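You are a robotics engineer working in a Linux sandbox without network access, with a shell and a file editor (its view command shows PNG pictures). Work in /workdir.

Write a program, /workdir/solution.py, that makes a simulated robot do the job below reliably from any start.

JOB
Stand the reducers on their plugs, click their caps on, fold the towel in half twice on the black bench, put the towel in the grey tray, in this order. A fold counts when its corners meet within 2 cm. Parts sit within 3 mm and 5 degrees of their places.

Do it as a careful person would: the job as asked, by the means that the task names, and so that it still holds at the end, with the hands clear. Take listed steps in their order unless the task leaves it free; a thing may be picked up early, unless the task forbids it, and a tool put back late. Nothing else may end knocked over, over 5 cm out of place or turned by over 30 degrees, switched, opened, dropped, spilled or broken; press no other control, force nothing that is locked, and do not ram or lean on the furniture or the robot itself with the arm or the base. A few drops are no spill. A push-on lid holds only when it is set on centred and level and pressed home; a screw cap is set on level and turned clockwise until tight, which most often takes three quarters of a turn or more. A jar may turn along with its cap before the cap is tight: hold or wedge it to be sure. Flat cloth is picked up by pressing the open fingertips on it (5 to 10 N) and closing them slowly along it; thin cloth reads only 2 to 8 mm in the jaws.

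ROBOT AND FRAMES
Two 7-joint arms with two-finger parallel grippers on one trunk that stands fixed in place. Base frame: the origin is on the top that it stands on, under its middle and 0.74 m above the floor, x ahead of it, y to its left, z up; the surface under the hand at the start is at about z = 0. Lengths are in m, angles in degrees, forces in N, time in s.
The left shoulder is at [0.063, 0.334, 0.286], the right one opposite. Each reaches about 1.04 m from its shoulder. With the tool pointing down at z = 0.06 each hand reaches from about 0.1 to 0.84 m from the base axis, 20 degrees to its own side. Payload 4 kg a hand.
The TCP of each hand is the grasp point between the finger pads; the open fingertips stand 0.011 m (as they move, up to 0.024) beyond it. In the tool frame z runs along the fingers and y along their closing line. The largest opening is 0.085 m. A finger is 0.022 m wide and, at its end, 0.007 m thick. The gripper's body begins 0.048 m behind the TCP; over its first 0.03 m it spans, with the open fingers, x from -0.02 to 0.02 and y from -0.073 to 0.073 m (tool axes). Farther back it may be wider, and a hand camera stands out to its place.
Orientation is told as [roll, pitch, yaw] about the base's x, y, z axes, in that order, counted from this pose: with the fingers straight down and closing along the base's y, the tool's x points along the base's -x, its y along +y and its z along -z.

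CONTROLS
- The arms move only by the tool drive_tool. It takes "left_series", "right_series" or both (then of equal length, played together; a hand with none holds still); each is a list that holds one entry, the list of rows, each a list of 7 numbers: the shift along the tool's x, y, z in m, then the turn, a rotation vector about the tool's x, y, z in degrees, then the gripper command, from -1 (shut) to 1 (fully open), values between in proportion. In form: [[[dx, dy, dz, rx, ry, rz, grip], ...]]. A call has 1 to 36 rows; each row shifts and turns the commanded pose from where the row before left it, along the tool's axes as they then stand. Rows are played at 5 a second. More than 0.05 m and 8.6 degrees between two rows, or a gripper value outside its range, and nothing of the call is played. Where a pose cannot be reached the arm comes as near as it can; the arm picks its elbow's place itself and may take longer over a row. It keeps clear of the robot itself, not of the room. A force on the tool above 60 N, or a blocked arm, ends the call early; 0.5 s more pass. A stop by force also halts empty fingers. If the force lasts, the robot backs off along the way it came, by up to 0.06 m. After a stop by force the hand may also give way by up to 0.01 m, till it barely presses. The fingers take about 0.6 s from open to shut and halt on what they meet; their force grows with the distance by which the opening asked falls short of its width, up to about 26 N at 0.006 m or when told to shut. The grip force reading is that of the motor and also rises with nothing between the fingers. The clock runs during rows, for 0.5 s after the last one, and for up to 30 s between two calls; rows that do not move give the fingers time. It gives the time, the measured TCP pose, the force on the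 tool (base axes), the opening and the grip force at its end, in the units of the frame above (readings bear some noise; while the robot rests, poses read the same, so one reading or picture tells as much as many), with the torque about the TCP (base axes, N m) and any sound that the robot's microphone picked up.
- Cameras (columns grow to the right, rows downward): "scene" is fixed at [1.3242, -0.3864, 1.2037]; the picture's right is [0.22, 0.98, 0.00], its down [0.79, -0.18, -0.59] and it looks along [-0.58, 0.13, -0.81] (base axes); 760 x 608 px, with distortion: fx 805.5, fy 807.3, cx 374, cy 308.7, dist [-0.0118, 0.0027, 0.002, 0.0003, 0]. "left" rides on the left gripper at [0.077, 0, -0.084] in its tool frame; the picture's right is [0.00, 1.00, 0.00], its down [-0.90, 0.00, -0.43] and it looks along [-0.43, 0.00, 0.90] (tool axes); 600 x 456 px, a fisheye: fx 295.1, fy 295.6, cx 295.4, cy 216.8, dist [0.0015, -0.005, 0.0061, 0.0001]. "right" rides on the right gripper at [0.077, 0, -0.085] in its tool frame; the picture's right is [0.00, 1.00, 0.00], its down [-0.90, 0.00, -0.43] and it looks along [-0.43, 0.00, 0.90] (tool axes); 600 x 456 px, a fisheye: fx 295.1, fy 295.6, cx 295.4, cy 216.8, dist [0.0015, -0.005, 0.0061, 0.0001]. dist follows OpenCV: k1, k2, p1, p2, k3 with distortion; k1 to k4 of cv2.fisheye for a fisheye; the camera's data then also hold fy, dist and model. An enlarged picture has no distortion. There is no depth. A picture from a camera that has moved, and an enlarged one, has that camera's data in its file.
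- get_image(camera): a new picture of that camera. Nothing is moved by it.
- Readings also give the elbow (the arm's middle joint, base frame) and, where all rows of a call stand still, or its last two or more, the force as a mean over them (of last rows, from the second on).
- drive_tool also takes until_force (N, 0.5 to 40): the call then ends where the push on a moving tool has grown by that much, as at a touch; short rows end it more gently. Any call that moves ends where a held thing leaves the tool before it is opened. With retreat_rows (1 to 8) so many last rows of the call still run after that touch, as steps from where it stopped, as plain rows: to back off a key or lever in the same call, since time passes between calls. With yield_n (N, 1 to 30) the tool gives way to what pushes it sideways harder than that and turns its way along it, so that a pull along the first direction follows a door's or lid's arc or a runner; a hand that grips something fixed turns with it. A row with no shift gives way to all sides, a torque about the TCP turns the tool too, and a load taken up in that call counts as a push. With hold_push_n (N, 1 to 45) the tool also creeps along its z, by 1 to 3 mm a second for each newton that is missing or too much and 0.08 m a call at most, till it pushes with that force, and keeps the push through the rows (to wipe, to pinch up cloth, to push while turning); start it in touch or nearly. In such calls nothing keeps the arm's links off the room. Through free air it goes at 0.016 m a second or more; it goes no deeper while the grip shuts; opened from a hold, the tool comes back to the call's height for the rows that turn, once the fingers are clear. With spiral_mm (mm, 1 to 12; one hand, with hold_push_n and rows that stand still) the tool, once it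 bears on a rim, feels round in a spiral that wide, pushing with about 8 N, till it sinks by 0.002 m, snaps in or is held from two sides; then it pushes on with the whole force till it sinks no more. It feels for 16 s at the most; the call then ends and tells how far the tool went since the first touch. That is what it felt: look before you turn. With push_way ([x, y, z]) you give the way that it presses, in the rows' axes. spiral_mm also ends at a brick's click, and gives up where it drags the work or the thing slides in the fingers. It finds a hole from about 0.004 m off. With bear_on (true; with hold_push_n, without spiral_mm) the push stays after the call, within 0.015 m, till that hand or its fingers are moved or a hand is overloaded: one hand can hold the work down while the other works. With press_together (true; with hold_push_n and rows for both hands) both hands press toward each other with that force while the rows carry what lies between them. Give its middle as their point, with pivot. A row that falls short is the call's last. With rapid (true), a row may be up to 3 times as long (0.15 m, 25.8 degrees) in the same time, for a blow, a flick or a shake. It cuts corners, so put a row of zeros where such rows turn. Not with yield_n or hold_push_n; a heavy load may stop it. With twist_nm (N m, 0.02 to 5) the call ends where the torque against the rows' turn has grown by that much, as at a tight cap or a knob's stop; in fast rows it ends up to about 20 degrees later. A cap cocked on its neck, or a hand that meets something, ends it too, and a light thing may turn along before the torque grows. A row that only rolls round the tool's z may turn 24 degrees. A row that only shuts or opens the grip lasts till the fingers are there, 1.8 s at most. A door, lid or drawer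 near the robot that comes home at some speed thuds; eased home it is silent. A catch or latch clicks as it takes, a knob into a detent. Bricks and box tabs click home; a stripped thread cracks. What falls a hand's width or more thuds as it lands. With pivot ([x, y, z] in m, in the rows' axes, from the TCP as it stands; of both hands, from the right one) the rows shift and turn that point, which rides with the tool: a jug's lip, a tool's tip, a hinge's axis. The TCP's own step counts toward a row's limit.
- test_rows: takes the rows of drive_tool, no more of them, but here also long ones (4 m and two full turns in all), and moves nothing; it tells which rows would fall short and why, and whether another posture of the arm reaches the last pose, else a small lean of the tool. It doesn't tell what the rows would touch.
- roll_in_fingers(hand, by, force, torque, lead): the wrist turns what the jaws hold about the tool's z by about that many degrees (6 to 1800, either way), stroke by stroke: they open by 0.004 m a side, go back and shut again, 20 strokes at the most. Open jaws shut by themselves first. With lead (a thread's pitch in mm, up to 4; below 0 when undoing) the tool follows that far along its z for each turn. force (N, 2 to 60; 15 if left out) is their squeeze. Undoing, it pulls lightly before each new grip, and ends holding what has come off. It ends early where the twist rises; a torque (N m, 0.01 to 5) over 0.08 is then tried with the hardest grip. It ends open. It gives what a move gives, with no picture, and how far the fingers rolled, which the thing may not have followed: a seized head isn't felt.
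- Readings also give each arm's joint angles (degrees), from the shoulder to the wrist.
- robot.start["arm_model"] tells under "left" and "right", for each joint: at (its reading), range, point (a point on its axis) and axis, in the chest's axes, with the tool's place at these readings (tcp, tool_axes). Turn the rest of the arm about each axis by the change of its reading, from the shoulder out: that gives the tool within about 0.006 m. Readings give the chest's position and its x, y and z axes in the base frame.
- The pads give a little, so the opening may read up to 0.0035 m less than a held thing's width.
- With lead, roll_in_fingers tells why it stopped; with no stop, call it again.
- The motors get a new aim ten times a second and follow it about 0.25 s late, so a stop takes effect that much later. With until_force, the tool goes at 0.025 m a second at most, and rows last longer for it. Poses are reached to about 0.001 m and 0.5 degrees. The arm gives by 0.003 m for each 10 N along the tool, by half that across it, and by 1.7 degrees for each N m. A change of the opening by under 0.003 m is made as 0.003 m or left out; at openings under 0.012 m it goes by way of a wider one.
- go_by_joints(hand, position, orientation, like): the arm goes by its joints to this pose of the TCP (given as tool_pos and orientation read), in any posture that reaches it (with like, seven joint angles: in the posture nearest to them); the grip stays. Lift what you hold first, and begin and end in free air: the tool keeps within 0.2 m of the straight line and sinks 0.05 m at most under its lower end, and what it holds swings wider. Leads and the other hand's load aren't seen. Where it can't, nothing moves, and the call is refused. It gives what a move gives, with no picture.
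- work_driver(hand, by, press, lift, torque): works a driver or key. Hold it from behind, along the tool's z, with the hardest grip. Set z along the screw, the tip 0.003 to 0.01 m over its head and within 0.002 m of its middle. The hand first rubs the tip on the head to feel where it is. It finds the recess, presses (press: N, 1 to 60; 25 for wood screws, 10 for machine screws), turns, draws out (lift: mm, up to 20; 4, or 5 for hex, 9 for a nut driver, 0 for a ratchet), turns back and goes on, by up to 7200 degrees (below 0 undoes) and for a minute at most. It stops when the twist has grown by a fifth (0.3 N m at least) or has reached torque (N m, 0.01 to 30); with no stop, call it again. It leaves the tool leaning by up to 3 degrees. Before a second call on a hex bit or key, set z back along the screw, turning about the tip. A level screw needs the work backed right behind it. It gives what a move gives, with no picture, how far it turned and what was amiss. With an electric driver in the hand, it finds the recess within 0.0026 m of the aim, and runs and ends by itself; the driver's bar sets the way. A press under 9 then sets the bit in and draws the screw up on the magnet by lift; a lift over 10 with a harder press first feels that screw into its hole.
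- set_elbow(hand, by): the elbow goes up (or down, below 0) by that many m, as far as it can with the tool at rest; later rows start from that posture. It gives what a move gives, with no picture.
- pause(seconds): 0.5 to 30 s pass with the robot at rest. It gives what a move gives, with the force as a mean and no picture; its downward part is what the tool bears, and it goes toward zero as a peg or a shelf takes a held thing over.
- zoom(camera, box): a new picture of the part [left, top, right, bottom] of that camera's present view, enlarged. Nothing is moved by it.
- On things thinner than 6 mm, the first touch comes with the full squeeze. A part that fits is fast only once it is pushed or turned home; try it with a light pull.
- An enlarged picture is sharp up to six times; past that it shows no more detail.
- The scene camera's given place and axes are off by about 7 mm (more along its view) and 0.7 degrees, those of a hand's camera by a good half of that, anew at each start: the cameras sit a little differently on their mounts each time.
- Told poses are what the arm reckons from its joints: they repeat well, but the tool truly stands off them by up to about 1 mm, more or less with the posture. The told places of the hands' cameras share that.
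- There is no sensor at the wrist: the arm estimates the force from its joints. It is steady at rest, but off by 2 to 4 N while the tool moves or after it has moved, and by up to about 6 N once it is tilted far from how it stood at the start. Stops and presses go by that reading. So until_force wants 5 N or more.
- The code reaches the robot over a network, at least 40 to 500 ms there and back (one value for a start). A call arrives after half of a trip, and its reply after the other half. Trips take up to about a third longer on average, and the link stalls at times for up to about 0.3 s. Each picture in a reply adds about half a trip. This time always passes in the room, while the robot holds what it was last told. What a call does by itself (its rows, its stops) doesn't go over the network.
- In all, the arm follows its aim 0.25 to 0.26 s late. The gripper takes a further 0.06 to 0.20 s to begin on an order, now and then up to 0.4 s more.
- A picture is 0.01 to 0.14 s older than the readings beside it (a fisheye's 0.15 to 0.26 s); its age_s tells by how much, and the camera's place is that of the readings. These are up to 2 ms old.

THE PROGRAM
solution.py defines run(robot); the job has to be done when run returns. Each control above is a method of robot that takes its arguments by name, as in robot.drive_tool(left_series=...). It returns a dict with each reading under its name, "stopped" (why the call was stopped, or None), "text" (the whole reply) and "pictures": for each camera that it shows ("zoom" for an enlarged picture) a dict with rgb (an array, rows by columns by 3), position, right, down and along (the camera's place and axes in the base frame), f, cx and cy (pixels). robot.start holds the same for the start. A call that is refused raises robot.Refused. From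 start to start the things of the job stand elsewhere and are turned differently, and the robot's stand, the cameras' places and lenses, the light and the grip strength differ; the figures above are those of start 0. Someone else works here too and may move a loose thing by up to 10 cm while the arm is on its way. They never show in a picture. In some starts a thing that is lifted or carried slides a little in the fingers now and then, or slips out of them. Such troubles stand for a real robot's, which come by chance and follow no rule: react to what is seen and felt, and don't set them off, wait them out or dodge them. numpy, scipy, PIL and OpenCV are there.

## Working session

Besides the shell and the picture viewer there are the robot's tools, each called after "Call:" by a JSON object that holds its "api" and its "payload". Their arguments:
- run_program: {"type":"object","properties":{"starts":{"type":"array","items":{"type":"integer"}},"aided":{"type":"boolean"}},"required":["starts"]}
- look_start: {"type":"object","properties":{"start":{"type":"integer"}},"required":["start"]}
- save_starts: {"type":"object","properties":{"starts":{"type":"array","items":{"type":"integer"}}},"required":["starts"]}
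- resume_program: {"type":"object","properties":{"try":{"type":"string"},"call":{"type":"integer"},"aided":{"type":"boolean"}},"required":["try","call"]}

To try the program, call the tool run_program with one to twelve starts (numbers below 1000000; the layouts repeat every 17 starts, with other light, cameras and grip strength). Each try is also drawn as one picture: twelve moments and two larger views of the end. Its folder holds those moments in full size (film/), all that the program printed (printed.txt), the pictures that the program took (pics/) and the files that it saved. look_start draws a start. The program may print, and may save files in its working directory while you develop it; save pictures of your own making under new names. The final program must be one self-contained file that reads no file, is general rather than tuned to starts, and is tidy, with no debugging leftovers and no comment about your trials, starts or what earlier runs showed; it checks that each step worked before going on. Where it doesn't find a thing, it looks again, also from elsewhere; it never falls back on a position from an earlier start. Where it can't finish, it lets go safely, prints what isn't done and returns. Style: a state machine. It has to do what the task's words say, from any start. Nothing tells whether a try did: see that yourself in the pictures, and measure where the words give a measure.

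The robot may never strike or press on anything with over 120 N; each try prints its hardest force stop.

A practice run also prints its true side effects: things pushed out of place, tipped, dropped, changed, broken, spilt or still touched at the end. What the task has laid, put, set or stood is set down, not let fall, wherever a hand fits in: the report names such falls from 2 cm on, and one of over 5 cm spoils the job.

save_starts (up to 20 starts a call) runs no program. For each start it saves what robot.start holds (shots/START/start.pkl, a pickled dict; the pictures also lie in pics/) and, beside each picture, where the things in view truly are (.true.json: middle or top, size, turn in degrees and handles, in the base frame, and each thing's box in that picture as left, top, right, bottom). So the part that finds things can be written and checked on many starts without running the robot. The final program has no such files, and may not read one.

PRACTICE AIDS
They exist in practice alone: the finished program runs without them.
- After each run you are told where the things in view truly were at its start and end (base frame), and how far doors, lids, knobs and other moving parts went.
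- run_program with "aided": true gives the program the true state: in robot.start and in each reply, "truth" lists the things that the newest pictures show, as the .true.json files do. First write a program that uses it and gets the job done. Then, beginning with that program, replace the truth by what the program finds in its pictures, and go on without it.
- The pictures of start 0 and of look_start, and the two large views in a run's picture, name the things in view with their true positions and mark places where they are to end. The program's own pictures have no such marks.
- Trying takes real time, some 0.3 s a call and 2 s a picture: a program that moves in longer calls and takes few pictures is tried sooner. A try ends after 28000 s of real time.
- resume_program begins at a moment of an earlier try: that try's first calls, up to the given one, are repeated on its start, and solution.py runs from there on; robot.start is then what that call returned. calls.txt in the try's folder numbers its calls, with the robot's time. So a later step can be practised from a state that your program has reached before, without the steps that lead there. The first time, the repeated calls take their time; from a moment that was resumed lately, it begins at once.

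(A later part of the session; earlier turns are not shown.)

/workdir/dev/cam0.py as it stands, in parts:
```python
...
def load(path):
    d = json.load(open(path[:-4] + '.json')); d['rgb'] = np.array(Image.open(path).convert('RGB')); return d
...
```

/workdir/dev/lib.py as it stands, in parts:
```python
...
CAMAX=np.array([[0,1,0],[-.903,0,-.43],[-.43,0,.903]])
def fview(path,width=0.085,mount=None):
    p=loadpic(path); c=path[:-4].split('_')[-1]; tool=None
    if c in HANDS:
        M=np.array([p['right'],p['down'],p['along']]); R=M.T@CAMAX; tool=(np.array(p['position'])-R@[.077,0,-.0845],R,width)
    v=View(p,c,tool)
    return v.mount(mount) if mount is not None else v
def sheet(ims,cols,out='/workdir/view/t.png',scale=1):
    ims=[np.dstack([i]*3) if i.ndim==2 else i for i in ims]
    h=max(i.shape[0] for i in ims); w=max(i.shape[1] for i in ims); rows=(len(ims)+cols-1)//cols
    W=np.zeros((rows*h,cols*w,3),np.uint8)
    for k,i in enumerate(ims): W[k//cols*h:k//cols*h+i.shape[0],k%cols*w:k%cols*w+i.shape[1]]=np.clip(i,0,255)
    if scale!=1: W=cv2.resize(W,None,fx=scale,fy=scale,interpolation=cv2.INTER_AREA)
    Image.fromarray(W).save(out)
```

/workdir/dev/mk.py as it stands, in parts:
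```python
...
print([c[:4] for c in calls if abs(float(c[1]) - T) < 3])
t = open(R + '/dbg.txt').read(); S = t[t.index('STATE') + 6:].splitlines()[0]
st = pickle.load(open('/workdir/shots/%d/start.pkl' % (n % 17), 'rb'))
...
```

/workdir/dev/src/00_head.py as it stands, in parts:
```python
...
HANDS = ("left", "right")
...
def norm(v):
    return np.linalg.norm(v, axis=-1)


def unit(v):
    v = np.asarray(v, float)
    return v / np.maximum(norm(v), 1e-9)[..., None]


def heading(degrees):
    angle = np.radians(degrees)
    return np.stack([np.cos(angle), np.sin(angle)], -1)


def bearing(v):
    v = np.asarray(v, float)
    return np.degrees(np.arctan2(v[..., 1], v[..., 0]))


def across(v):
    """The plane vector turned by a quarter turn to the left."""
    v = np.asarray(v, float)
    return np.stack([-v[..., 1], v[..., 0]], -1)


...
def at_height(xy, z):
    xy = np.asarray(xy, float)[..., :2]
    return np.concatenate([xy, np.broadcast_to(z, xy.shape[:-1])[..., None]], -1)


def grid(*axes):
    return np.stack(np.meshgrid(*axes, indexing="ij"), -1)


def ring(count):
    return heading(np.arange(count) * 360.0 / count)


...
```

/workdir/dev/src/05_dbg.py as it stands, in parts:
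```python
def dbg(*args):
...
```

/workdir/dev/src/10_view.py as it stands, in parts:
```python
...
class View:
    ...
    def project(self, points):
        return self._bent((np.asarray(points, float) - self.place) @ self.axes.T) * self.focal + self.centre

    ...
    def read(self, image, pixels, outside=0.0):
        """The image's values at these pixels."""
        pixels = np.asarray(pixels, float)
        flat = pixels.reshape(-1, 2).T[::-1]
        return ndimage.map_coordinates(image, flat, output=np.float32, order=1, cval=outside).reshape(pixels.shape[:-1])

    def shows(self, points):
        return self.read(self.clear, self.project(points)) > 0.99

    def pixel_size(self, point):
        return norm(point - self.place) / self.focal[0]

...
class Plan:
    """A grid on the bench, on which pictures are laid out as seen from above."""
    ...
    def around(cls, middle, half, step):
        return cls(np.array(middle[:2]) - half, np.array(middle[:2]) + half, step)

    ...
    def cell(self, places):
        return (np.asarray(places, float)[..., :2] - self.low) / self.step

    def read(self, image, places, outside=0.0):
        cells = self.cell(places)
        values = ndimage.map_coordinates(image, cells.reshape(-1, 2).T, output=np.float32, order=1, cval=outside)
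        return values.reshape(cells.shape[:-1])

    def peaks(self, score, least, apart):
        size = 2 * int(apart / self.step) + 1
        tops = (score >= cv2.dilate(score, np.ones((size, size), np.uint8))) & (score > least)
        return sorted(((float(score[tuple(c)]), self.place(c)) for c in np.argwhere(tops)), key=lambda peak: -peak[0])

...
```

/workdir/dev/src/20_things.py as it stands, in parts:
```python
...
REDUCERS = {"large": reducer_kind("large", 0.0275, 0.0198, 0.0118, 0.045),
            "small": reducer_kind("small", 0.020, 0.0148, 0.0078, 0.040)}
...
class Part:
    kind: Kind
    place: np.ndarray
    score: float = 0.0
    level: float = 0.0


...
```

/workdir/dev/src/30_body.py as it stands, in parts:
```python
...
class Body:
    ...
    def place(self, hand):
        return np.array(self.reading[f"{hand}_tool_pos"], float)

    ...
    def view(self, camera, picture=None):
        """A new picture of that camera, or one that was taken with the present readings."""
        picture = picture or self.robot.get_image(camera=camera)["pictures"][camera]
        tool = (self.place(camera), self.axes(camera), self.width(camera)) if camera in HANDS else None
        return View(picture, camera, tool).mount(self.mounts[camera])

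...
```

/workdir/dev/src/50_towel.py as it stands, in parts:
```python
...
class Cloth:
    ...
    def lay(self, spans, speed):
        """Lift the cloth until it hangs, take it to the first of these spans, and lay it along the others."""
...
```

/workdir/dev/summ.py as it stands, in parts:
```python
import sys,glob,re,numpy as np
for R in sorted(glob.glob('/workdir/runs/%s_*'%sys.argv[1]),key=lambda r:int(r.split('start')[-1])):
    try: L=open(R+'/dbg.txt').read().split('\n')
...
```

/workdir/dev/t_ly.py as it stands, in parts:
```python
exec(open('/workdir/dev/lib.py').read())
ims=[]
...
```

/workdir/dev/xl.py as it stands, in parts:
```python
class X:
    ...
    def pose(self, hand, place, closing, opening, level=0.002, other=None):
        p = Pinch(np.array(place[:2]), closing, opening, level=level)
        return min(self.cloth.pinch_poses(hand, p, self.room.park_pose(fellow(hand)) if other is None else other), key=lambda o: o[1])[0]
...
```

```bash
cd /workdir; cat > dev/t_miss.py <<'E'
exec(open('/workdir/dev/lib.py').read())
import re
ims=[]
for R in sorted(glob.glob('/workdir/runs/%s_*'%sys.argv[1])):
    L=open(R+'/dbg.txt').read().split('\n'); state=''
    P=[]
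    for f in sorted(glob.glob(R+'/pics/*.json'),key=lambda f:int(f.split('/')[-1].split('_')[0])):
        c=f[:-5].split('_')[-1]
        if c in HANDS and 'true' not in f:
            p=json.load(open(f)); M=np.array([p['right'],p['down'],p['along']]); Rr=M.T@CAMAX; P.append((f[:-5]+'.png',c,np.array(p['position'])-Rr@[.077,0,-.0845]))
    last=-9
    for k,l in enumerate(L):
        if l.startswith('== '): state=l.split()[1]
        if l.startswith('  pressed') and state not in('fold','stow'):
            got=L[k+1].split(']')[0]
            for h,nums,fo in re.findall(r'([lr]) \[([^\]]*)\] \[([^\]]*)\]',l):
                hand='left' if h=='l' else 'right'; pose=np.array([float(x) for x in nums.split()])
                if hand not in got:
                    c=[i for i,p in enumerate(P) if p[1]==hand and norm(p[2][:2]-pose[:2])<0.004 and 0.05<p[2][2]-pose[2]<0.1]
                    print(R[-3:],state,hand,pose,fo,len(c))
                    if not c: continue
                    v=fview(P[c[0]][0],0.044); plan=Plan.around(pose[:2],0.07,0.0006)
                    im=np.ascontiguousarray(np.uint8(np.dstack(plan.lay(v,0.003,*np.moveaxis(v.rgb,-1,0)))))
                    for s in (-1,1):
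                        q=pose[:2]+s*0.022*heading(pose[3]+90)+np.array([[-1],[1]])*0.011*heading(pose[3]); a,b=np.int32(plan.cell(q)[:,::-1]); cv2.line(im,tuple(map(int,a)),tuple(map(int,b)),(255,0,0),1)
                    cv2.putText(im,'%s z%.0f l%.0f f%s'%(R[-3:],pose[2]*1e3,pose[4],fo.split()[2]),(3,15),0,0.5,(255,255,0),1); ims.append(im)
sheet(ims,6)
E
python3 dev/t_miss.py 082; grep -h pressed runs/082_*/dbg.txt | grep -o "\] \[[^]]*\]" | awk '{print int($NF+0.5)}' | sort -n | uniq -c | tr '\n' ';'
```

```text
104 take_heap right [ 3.450e-01 -1.130e-01  2.600e-02  2.283e+02  2.000e-01 -2.000e-01] -2.9 -0.800 6.4 1
105 lay_by_diagonal right [ 4.140e-01 -2.910e-01  2.500e-02  1.619e+02  3.000e-01 -1.000e-01] -1.9 0.200 2.6 1
105 lay_by_edge right [ 3.320e-01 -5.040e-01  2.400e-02  2.295e+02  1.000e-01  1.000e-01] -0.400 1.3 7.8 1
106 lay_by_diagonal right [ 5.000e-01 -2.740e-01  2.400e-02  1.991e+02  1.000e-01  2.000e-01] 0.200 1.5 3.4 1
107 lay_by_diagonal right [ 5.010e-01 -1.400e-01  2.500e-02  2.074e+02  1.000e-01 -1.000e-01] 1.2 -0.900 5.5 1
109 lay_by_edge right [ 1.740e-01 -4.290e-01  2.800e-02  1.377e+02 -2.030e+01  3.830e-01] -0.300 -0.200 1.4 1
109 lay_by_diagonal left [ 4.880e-01 -2.900e-01  2.500e-02  1.743e+02  1.220e+01 -3.940e-01] -0.600 0.700 5.6 1
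110 lay_by_edge right [5.420e-01 3.200e-02 2.500e-02 1.463e+02 2.000e-01 2.000e-01] 0.400 -0.600 3.6 1
111 lay_by_diagonal left [ 4.120e-01 -1.260e-01  2.500e-02  1.884e+02 -1.000e-01 -1.000e-01] -1.3 0.700 2.8 1
113 lay_by_diagonal right [4.700e-01 1.000e-02 2.500e-02 2.364e+02 1.000e-01 1.000e-01] 1.6 -0.400 3.0 1
      1 0;      7 1;     20 2;     17 3;     22 4;     36 5;     67 6;     23 7;      4 8;      1 9;
```

View /workdir/view/t.png

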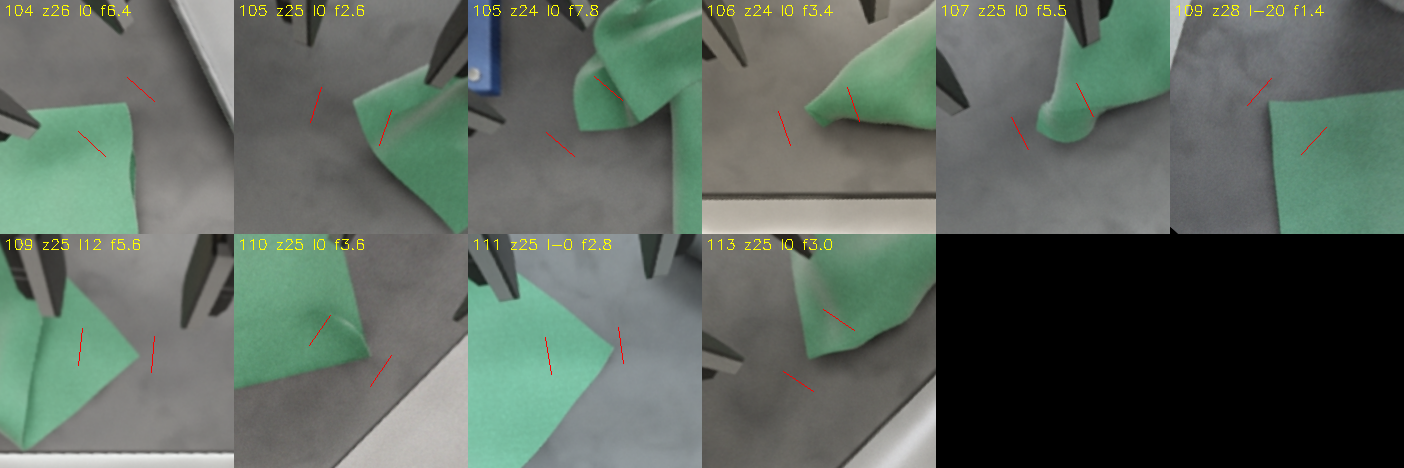

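```bash
cd /workdir; cat > dev/t_z.py <<'E'
import glob,re,sys,numpy as np,collections
D=collections.defaultdict(list)
for R in sorted(glob.glob('/workdir/runs/%s_*'%sys.argv[1])):
    L=open(R+'/dbg.txt').read().split('\n'); state=''
    for k,l in enumerate(L):
        if l.startswith('== '): state=l.split()[1]
        if l.startswith('  pressed'):
            ws=[float(x) for x in re.findall(r'\d+\.\d+',L[k+1])]
            for (h,nums,fo),w in zip(re.findall(r'([lr]) \[([^\]]*)\] \[([^\]]*)\]',l),ws):
                p=[float(x) for x in nums.split()]
                if abs(p[4])<3: D[state if state in('fold','stow','take_heap') else 'tip',round(p[2]*1e3)].append('%.1f/%.0f'%(w,float(fo.split()[2])))
for k in sorted(D): print(k,' '.join(sorted(D[k])))
E
python3 dev/t_z.py 082
```

```text
('fold', 22) 2.0/5 2.4/6 2.4/6 2.4/6 2.8/5 2.8/7 2.9/4 3.2/8 4.0/6 4.0/7 4.8/7
('fold', 23) 2.3/5 2.3/6 2.3/6 2.3/7 2.3/7 2.3/8 2.4/5 2.4/6 2.4/6 2.4/6 2.4/6 2.9/5 2.9/6 2.9/6 3.1/6 3.5/6 3.6/6 3.6/6 5.2/6 6.8/5 7.2/6 7.9/6 8.5/6 8.8/6
('fold', 24) 2.3/6 2.4/5 2.4/6 2.4/6 2.4/8 2.7/7 2.8/6 2.9/6
('stow', 23) 4.0/5
('stow', 24) 2.8/5 5.2/4
('stow', 25) 3.6/4
('take_heap', 23) 1.9/6 1.9/6 2.0/5 2.4/5 2.8/6 3.1/6
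('take_heap', 24) 2.3/4 2.4/3 2.4/5 2.7/5 2.9/6 2.9/6 2.9/6 3.2/2 3.2/6
('take_heap', 25) 1.6/6 2.0/2 2.0/2
('take_heap', 26) 0.0/6 12.2/6 2.4/5
('take_heap', 27) 4.0/5
('take_heap', 30) 3.2/6
('tip', 22) 1.6/6 1.6/6 3.7/6
('tip', 23) 1.2/6 1.5/3 1.5/3 1.5/6 1.6/4 1.6/5 1.6/7 1.6/7 1.7/2 1.8/3 1.8/6 1.9/4 2.0/2 2.0/3 2.0/4 2.0/5 2.0/6 2.0/6 2.1/4 2.1/5 2.1/6 2.1/7 2.1/7 2.3/5 2.3/6 2.3/6 2.4/6 2.4/6 2.5/6 2.5/7 2.9/5 2.9/5 3.2/7
('tip', 24) 0.0/3 0.0/8 1.2/5 1.5/2 1.5/5 1.5/6 1.6/2 1.8/5 1.9/5 2.0/-0 2.0/1 2.0/2 2.0/3 2.0/4 2.0/6 2.0/7 2.1/1 2.1/1 2.1/2 2.1/2 2.1/4 2.1/5 2.1/5 2.1/6 2.1/6 2.1/6 2.3/3 2.3/5 2.3/6 2.4/1 2.4/3 2.4/5 2.4/6 2.4/6 2.4/6 2.4/6 2.5/3 2.5/5 2.8/6 2.9/2 2.9/4 2.9/5 2.9/5 2.9/5 2.9/6 2.9/6 2.9/6 3.2/4 3.2/4 3.2/7
('tip', 25) 0.0/3 0.0/3 0.0/3 0.0/4 0.0/6 1.5/1 1.5/2 1.8/6 2.0/2 2.0/2 2.0/4 2.1/2 2.4/2 2.4/4 2.4/4 2.5/4 2.8/4 2.9/5 3.1/4 9.1/4
('tip', 26) 2.9/6
('tip', 28) 2.0/4
```

```bash
cd /workdir; grep -H -E "TROUBLE (fit|fetch|click|regain|inspect)" runs/0{5,6,7,8}*/dbg.txt | grep -v "to be seen" | cut -c6-135; grep -h "^held" runs/082*/dbg.txt | awk '{gsub(/[\[\]]/,""); if ($2^2+$3^2+$4^2>4 || $5^2>4) print}' | head -20; cat dev/src/22_bench.py
```

```text
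059_start0/dbg.txt:TROUBLE fetch the small reducer is no longer where it was None           
059_start4/dbg.txt:TROUBLE fit the load has left the fingers stopped in row 9 (right hand): the held thing left the tool; the comm
059_start4/dbg.txt:TROUBLE fit the load has left the fingers stopped in row 4 (right hand): the held thing left the tool; the comm
059_start5/dbg.txt:TROUBLE fit the load has left the fingers stopped in row 4 (right hand): the held thing left the tool; the comm
059_start8/dbg.txt:TROUBLE fit the load has left the fingers stopped in row 6 (right hand): the held thing left the tool; the comm
082_start103/dbg.txt:TROUBLE fit the load has left the fingers stopped in row 5 (right hand): the held thing left the tool; the co
082_start104/dbg.txt:TROUBLE fetch the large reducer is no longer where it was None           
082_start105/dbg.txt:TROUBLE fetch the yellow cap is no longer where it was None   snap    
held -1.5 -1.4 -0.049 0.010 0.733 45.2
held 0.774 1.9 -0.059 0.019 0.700 45.9
held 1.2 1.6 -0.916 0.700 0.935 39.6
held -0.691 1.8 -4.8 -0.198 0.917 29.3


# ---------------------------------------------------------------- the bench and the tray

BENCH_DEPTH = 0.68
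TRAY_HALF = 0.1215
TRAY_RIM = 0.025
SQUARE = np.array([[-1, -1], [1, -1], [1, 1], [-1, 1]])


def grey_slopes(view, plan, z):
    """The slopes of the brightness along the plan's axes, cut off at 1, where the picture is neither hidden nor coloured."""
    coloured = np.max([view.colours[name] for name in ("green", "blue", "red", "yellow")], 0) > 0.13
    usable = cv2.erode(np.uint8((view.clear > 0) & ~coloured), np.ones((5, 5), np.uint8))
    image, usable = plan.lay(view, z, cv2.GaussianBlur(view.colours["bright"], (0, 0), 0.7), usable)
    slopes = np.stack([cv2.Sobel(image, cv2.CV_32F, dx, dy, scale=0.125) for dx, dy in ((0, 1), (1, 0))], -1)
    return slopes * ((usable > 0.99) / (norm(slopes) + 8 * plan.step))[..., None]


def find_tray(view):
    """[x, y, yaw] of the square tray, and the share of its rim along which the picture has an edge."""
    def best_of(plan, yaws):
        slopes = grey_slopes(view, plan, TRAY_RIM)
        reach = int(1.45 * TRAY_HALF / plan.step)
        offsets = grid(*[np.arange(-reach, reach + 1.0)] * 2) * plan.step
        found = []
        for yaw in yaws:
            sides = []
            for out in heading([yaw, yaw + 90]):
                edge = np.float32(np.abs(slopes @ out) - np.abs(slopes @ across(out)))
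                for sign in (-1, 1):
                    side = np.exp(-0.5 * ((offsets @ out - sign * TRAY_HALF) / (0.002 + 0.3 * plan.step)) ** 2) * (np.abs(offsets @ across(out)) < 0.105)
                    sides.append(cv2.filter2D(edge, -1, side / side.sum(), borderType=cv2.BORDER_CONSTANT))
            score = np.mean(np.sqrt(np.maximum(sides, 0.0)), 0) ** 2
            cell = np.unravel_index(score.argmax(), score.shape)
            found.append((float(score[cell]), np.r_[plan.place(cell), yaw]))
        return max(found, key=lambda pair: pair[0])

    _, tray = best_of(Plan((-0.15, -0.45), (0.75, 0.55), 0.004), np.arange(0.0, 90.0, 3.0))
    score, tray = best_of(Plan.around(tray, 0.19, 0.0015), tray[2] + np.arange(-3.0, 3.1, 0.75))
    return tray, score


def find_brink(view, plate):
    """[x, y, yaw] of the bench's front edge beside the plate, with the bench to the left of yaw, and how well it fits."""
    plan = Plan.around(view.place, 0.5, 0.002)
    slopes = grey_slopes(view, plan, 0.0)
    along = np.arange(-0.3, 0.3, 0.01)[:, None] * [1, 0]
    abreast = in_frame(plate, view.place)[0]
    tries = grid(np.arange(0.1, 0.5, 0.001), np.arange(-12.0, 12.1, 0.25)).reshape(-1, 2)
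    lines = np.c_[on_bench(plate, np.c_[np.full(len(tries), abreast), tries[:, 0]]), plate[2] + 180 + tries[:, 1]]
    rise = np.float32(slopes @ across(heading(plate[2])))
    scores = plan.read(np.maximum(rise, 0.0), on_bench(lines[:, None], along)).mean(1)
    return lines[scores.argmax()], float(scores.max())
```

```bash
cd /workdir; cp -r dev/src dev/src_bak2; cat > dev/src/21_lying.py <<'E'


def lying_frame(part):
    """The foot and the axes of a reducer that lies on its side."""
    kind = part.kind
    dip = np.arctan2(kind.radius - kind.grip_width / 2, kind.height - 0.003)
    axes = Rotation.from_euler("yz", [np.pi / 2 + dip, np.radians(part.toward)]).as_matrix()
    middle = at_height(part.place, part.level + (kind.radius + kind.grip_width / 2) / 2 * np.cos(dip))
    return middle - axes[:, 2] * kind.height / 2, axes


def lying_strokes(view, part):
    """Pixels and normals along the flanges' rims and the flanks of a lying reducer."""
    kind, (foot, axes) = part.kind, lying_frame(part)
    arc = heading(np.arange(75.0, 286.0, 15.0))
    rims = ((kind.radius, 0.0), (kind.radius, 0.003), (kind.grip_width / 2, kind.height - 0.003), (kind.grip_width / 2, kind.height))
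    lines = [foot + at_height(radius * arc, height) @ axes.T for radius, height in rims]
    shares = np.linspace(0.15, 0.85, len(arc))
    radii = np.interp(shares, [0.35, 0.72], [kind.radius, kind.grip_width / 2]) - 0.0056
    flank = unit(np.cross(axes[:, 2], view.place - foot))
    lines += [foot + np.outer(shares * kind.height, axes[:, 2]) + sign * np.outer(radii, flank) for sign in (-1, 1)]
    pixels = view.project(np.array(lines))
    return pixels.reshape(-1, 2), across(unit(np.gradient(pixels, axis=1))).reshape(-1, 2)


def measure_lying(view, kind, place, level):
    """The reducer on its side that best explains the picture near this place."""
    image = cv2.GaussianBlur(view.colours["bright"], (0, 0), 0.6)
    slopes = np.stack([cv2.Sobel(image, cv2.CV_32F, dx, dy, scale=0.125) for dx, dy in ((1, 0), (0, 1))], -1)
    gx, gy = np.moveaxis(slopes * (view.clear / np.sqrt((norm(slopes) + 1e-6) * (norm(slopes) + 0.03)))[..., None], -1, 0)
    doubled = gx * gx - gy * gy, 2 * gx * gy
    best = Part(kind, place, -1.0, level, 0.0)
    for reach, step, turns in ((0.02, 0.002, np.arange(0.0, 360.0, 10.0)), (0.003, 0.0006, np.arange(-10.0, 10.1, 2.0))):
        middle, places = best.place, best.place + grid(*[np.arange(-reach, reach + 1e-6, step)] * 2).reshape(-1, 2)
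        shifts = view.project(at_height(places, level + 0.02)) - view.project(at_height(middle, level + 0.02))
        for toward in best.toward + turns:
            pixels, normals = lying_strokes(view, Part(kind, middle, 0.0, level, toward))
            scores = sum(view.read(part, pixels + shifts[:, None]) @ weights for part, weights in zip(doubled, heading(2 * bearing(normals)).T)) / len(pixels)
            if scores.max() > best.score:
                best = Part(kind, places[scores.argmax()], float(scores.max()), level, toward)
    return best


def gleams(view, plan):
    """Places at which the picture has a small grey spot that is much brighter than what is round it, the brightest first."""
    coloured = np.max([view.colours[name] for name in ("green", "red", "yellow")], 0) > 0.13
    bright, usable = plan.lay(view, 0.03, view.colours["bright"], cv2.erode(np.uint8((view.clear > 0) & ~coloured), np.ones((5, 5), np.uint8)))
    size = 2 * int(0.018 / plan.step) + 1
    gleam = cv2.morphologyEx(bright, cv2.MORPH_TOPHAT, np.ones((size, size), np.uint8)) * usable
    return [place for _, place in plan.peaks(cv2.GaussianBlur(gleam, (0, 0), 0.006 / plan.step), 0.15, 0.02)]
E
sed -i 's/^    level: float = 0.0$/    level: float = 0.0\n    toward: float = None/' dev/src/20_things.py
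cat > dev/t_ly2.py <<'E'
exec(open('/workdir/dev/lib.py').read())
ims=[]
for R,p,size in (('059_start4',(0.443,-0.738),'large'),('059_start8',(0.647,-0.201),'small')):
    fs=sorted(glob.glob('/workdir/runs/%s/pics/*_right.png'%R)+glob.glob('/workdir/runs/%s/pics/*_scene.png'%R))
    n=0; seen=[]
    for f in fs[::-1]:
        if n>=9 or int(f.split('/')[-1][:3])<(40 if '4' in R[-1] else 60): break
        v=fview(f); P=at_height(np.array(p),0.022)
        if not v.shows(P+at_height(0.03*ring(6),0)).all() or any(norm(v.place-s)<0.02 for s in seen): continue
        if v.fisheye and norm(v.place-P)>0.5: continue
        seen.append(v.place); t=time.time()
        G=gleams(v,Plan.around(P,0.2,0.002)); res=[]
        for g in G[:12]:
            m=[measure_lying(v,k,g,0.0) for k in REDUCERS.values()]; res.append((g,m))
        print(f[-13:],len(G),'%.1fs'%(time.time()-t),' '.join(('*' if norm(g-p)<0.035 else '')+'%.2f/%.2f'%(m[0].score,m[1].score) for g,m in res))
        near=[m[size=='small'] for g,m in res if norm(g-p)<0.035]
        c=v.project(P); r=int(0.06/v.pixel_size(P))
        im=cv2.getRectSubPix(v.rgb,(2*r+1,2*r+1),(float(c[0]),float(c[1]))); im=cv2.resize(im,(300,300),interpolation=cv2.INTER_CUBIC)
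        if near:
            b=max(near,key=lambda q:q.score); print('     ',b.place,b.toward%360)
            for q in lying_strokes(v,b)[0]: cv2.circle(im,tuple(map(int,(q-c)*300/(2*r+1)+150)),1,(255,0,0),-1)
        ims.append(im); n+=1
sheet(ims,5)
E
python3 dev/t_ly2.py
```

```text
195_scene.png 14 2.9s *0.33/0.38 0.22/0.30 0.33/0.37 0.27/0.39 0.30/0.27 0.29/0.29 0.32/0.30 0.40/0.43 0.25/0.22 0.22/0.30 0.30/0.31 0.34/0.31
      [ 0.4724 -0.7186] 140.0
194_right.png 8 1.8s 0.22/0.34 *0.42/0.38 0.30/0.33 0.25/0.24 0.21/0.25 0.22/0.21 0.16/0.17 0.14/0.16
      [ 0.4392 -0.7508] 152.0
183_right.png 11 2.6s *0.36/0.36 0.15/0.22 0.27/0.30 0.18/0.18 0.22/0.26 0.25/0.21 0.27/0.27 0.11/0.12 0.19/0.18 0.08/0.11 0.09/0.13
      [ 0.4464 -0.7386] 144.0
263_scene.png 7 1.7s 0.30/0.30 *0.29/0.32 0.30/0.28 0.32/0.29 0.30/0.35 0.34/0.35 0.27/0.35
      [ 0.6504 -0.2096] 260.0
257_right.png 7 1.6s *0.29/0.34 0.28/0.24 0.23/0.27 0.25/0.21 0.23/0.19 0.25/0.17 0.22/0.20
      [ 0.641 -0.187] 252.0
253_right.png 10 2.5s *0.19/0.38 0.22/0.29 0.20/0.29 0.25/0.29 0.23/0.22 0.23/0.30 0.12/0.12 0.16/0.16 0.24/0.25 0.19/0.18
      [ 0.647  -0.1928] 256.0
149_right.png 7 1.6s *0.27/0.37 0.29/0.27 0.26/0.31 0.22/0.17 0.17/0.23 0.13/0.16 0.13/0.15
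      [ 0.6536 -0.203 ] 258.0
128_right.png 11 2.6s 0.16/0.22 *0.19/0.34 0.33/0.37 0.32/0.37 0.35/0.27 0.23/0.27 0.21/0.21 0.16/0.28 0.22/0.21 0.20/0.27 0.16/0.14
      [ 0.649 -0.199] 258.0
111_right.png 12 2.8s 0.26/0.27 0.27/0.23 0.28/0.28 *0.24/0.21 0.22/0.19 0.21/0.22 0.22/0.22 0.15/0.17 0.13/0.18 0.29/0.29 0.28/0.26 0.15/0.15
      [ 0.653 -0.213] 250.0
109_right.png 15 2.8s 0.22/0.22 0.26/0.25 0.17/0.24 *0.23/0.28 0.16/0.19 0.25/0.27 0.14/0.19 0.14/0.21 0.25/0.26 0.24/0.24 0.21/0.22 0.16/0.18
      [ 0.663 -0.191] 250.0
106_right.png 9 2.0s *0.27/0.35 0.15/0.25 0.26/0.28 0.22/0.25 0.19/0.22 0.38/0.33 0.18/0.25 0.29/0.29 0.14/0.21
      [ 0.6536 -0.2068] 256.0
104_right.png 13 2.8s *0.24/0.33 0.38/0.32 0.24/0.27 0.29/0.30 0.28/0.33 0.23/0.22 0.19/0.19 0.27/0.26 0.21/0.25 0.21/0.25 0.21/0.20 0.11/0.19
      [ 0.653  -0.1984] 250.0
```

View /workdir/view/t.png

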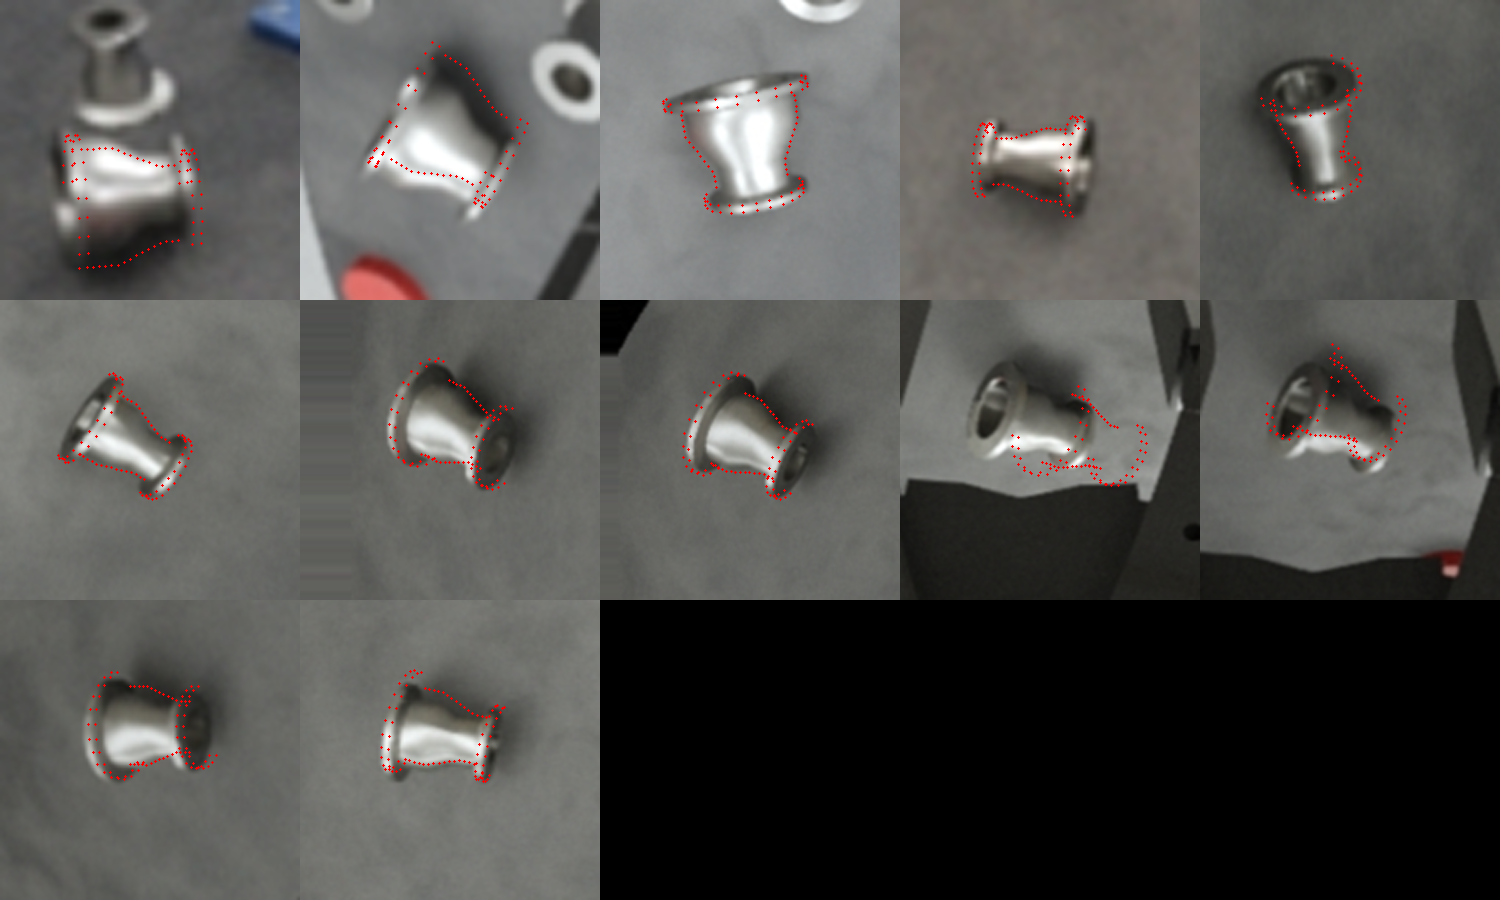

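```bash
cd /workdir; cat > dev/t_pk.py <<'E'
exec(open('/workdir/dev/lib.py').read())
ims=[]
for R,n in (('082_start113',0),('082_start111',0)):
    fs=sorted(glob.glob('/workdir/runs/%s/pics/*_scene.png'%R)); f=fs[len(fs)//4]
    v=fview(f); im=np.ascontiguousarray(v.rgb)
    for p in ((0.372,0.361),(0.48,0.37)):
        a,b=(tuple(map(int,v.project([*p,z]))) for z in (0,0.34)); cv2.line(im,a,b,(255,0,0),2)
    ims.append(im)
sheet(ims,2)
E
python3 dev/t_pk.py
```

```text
(no output)
```

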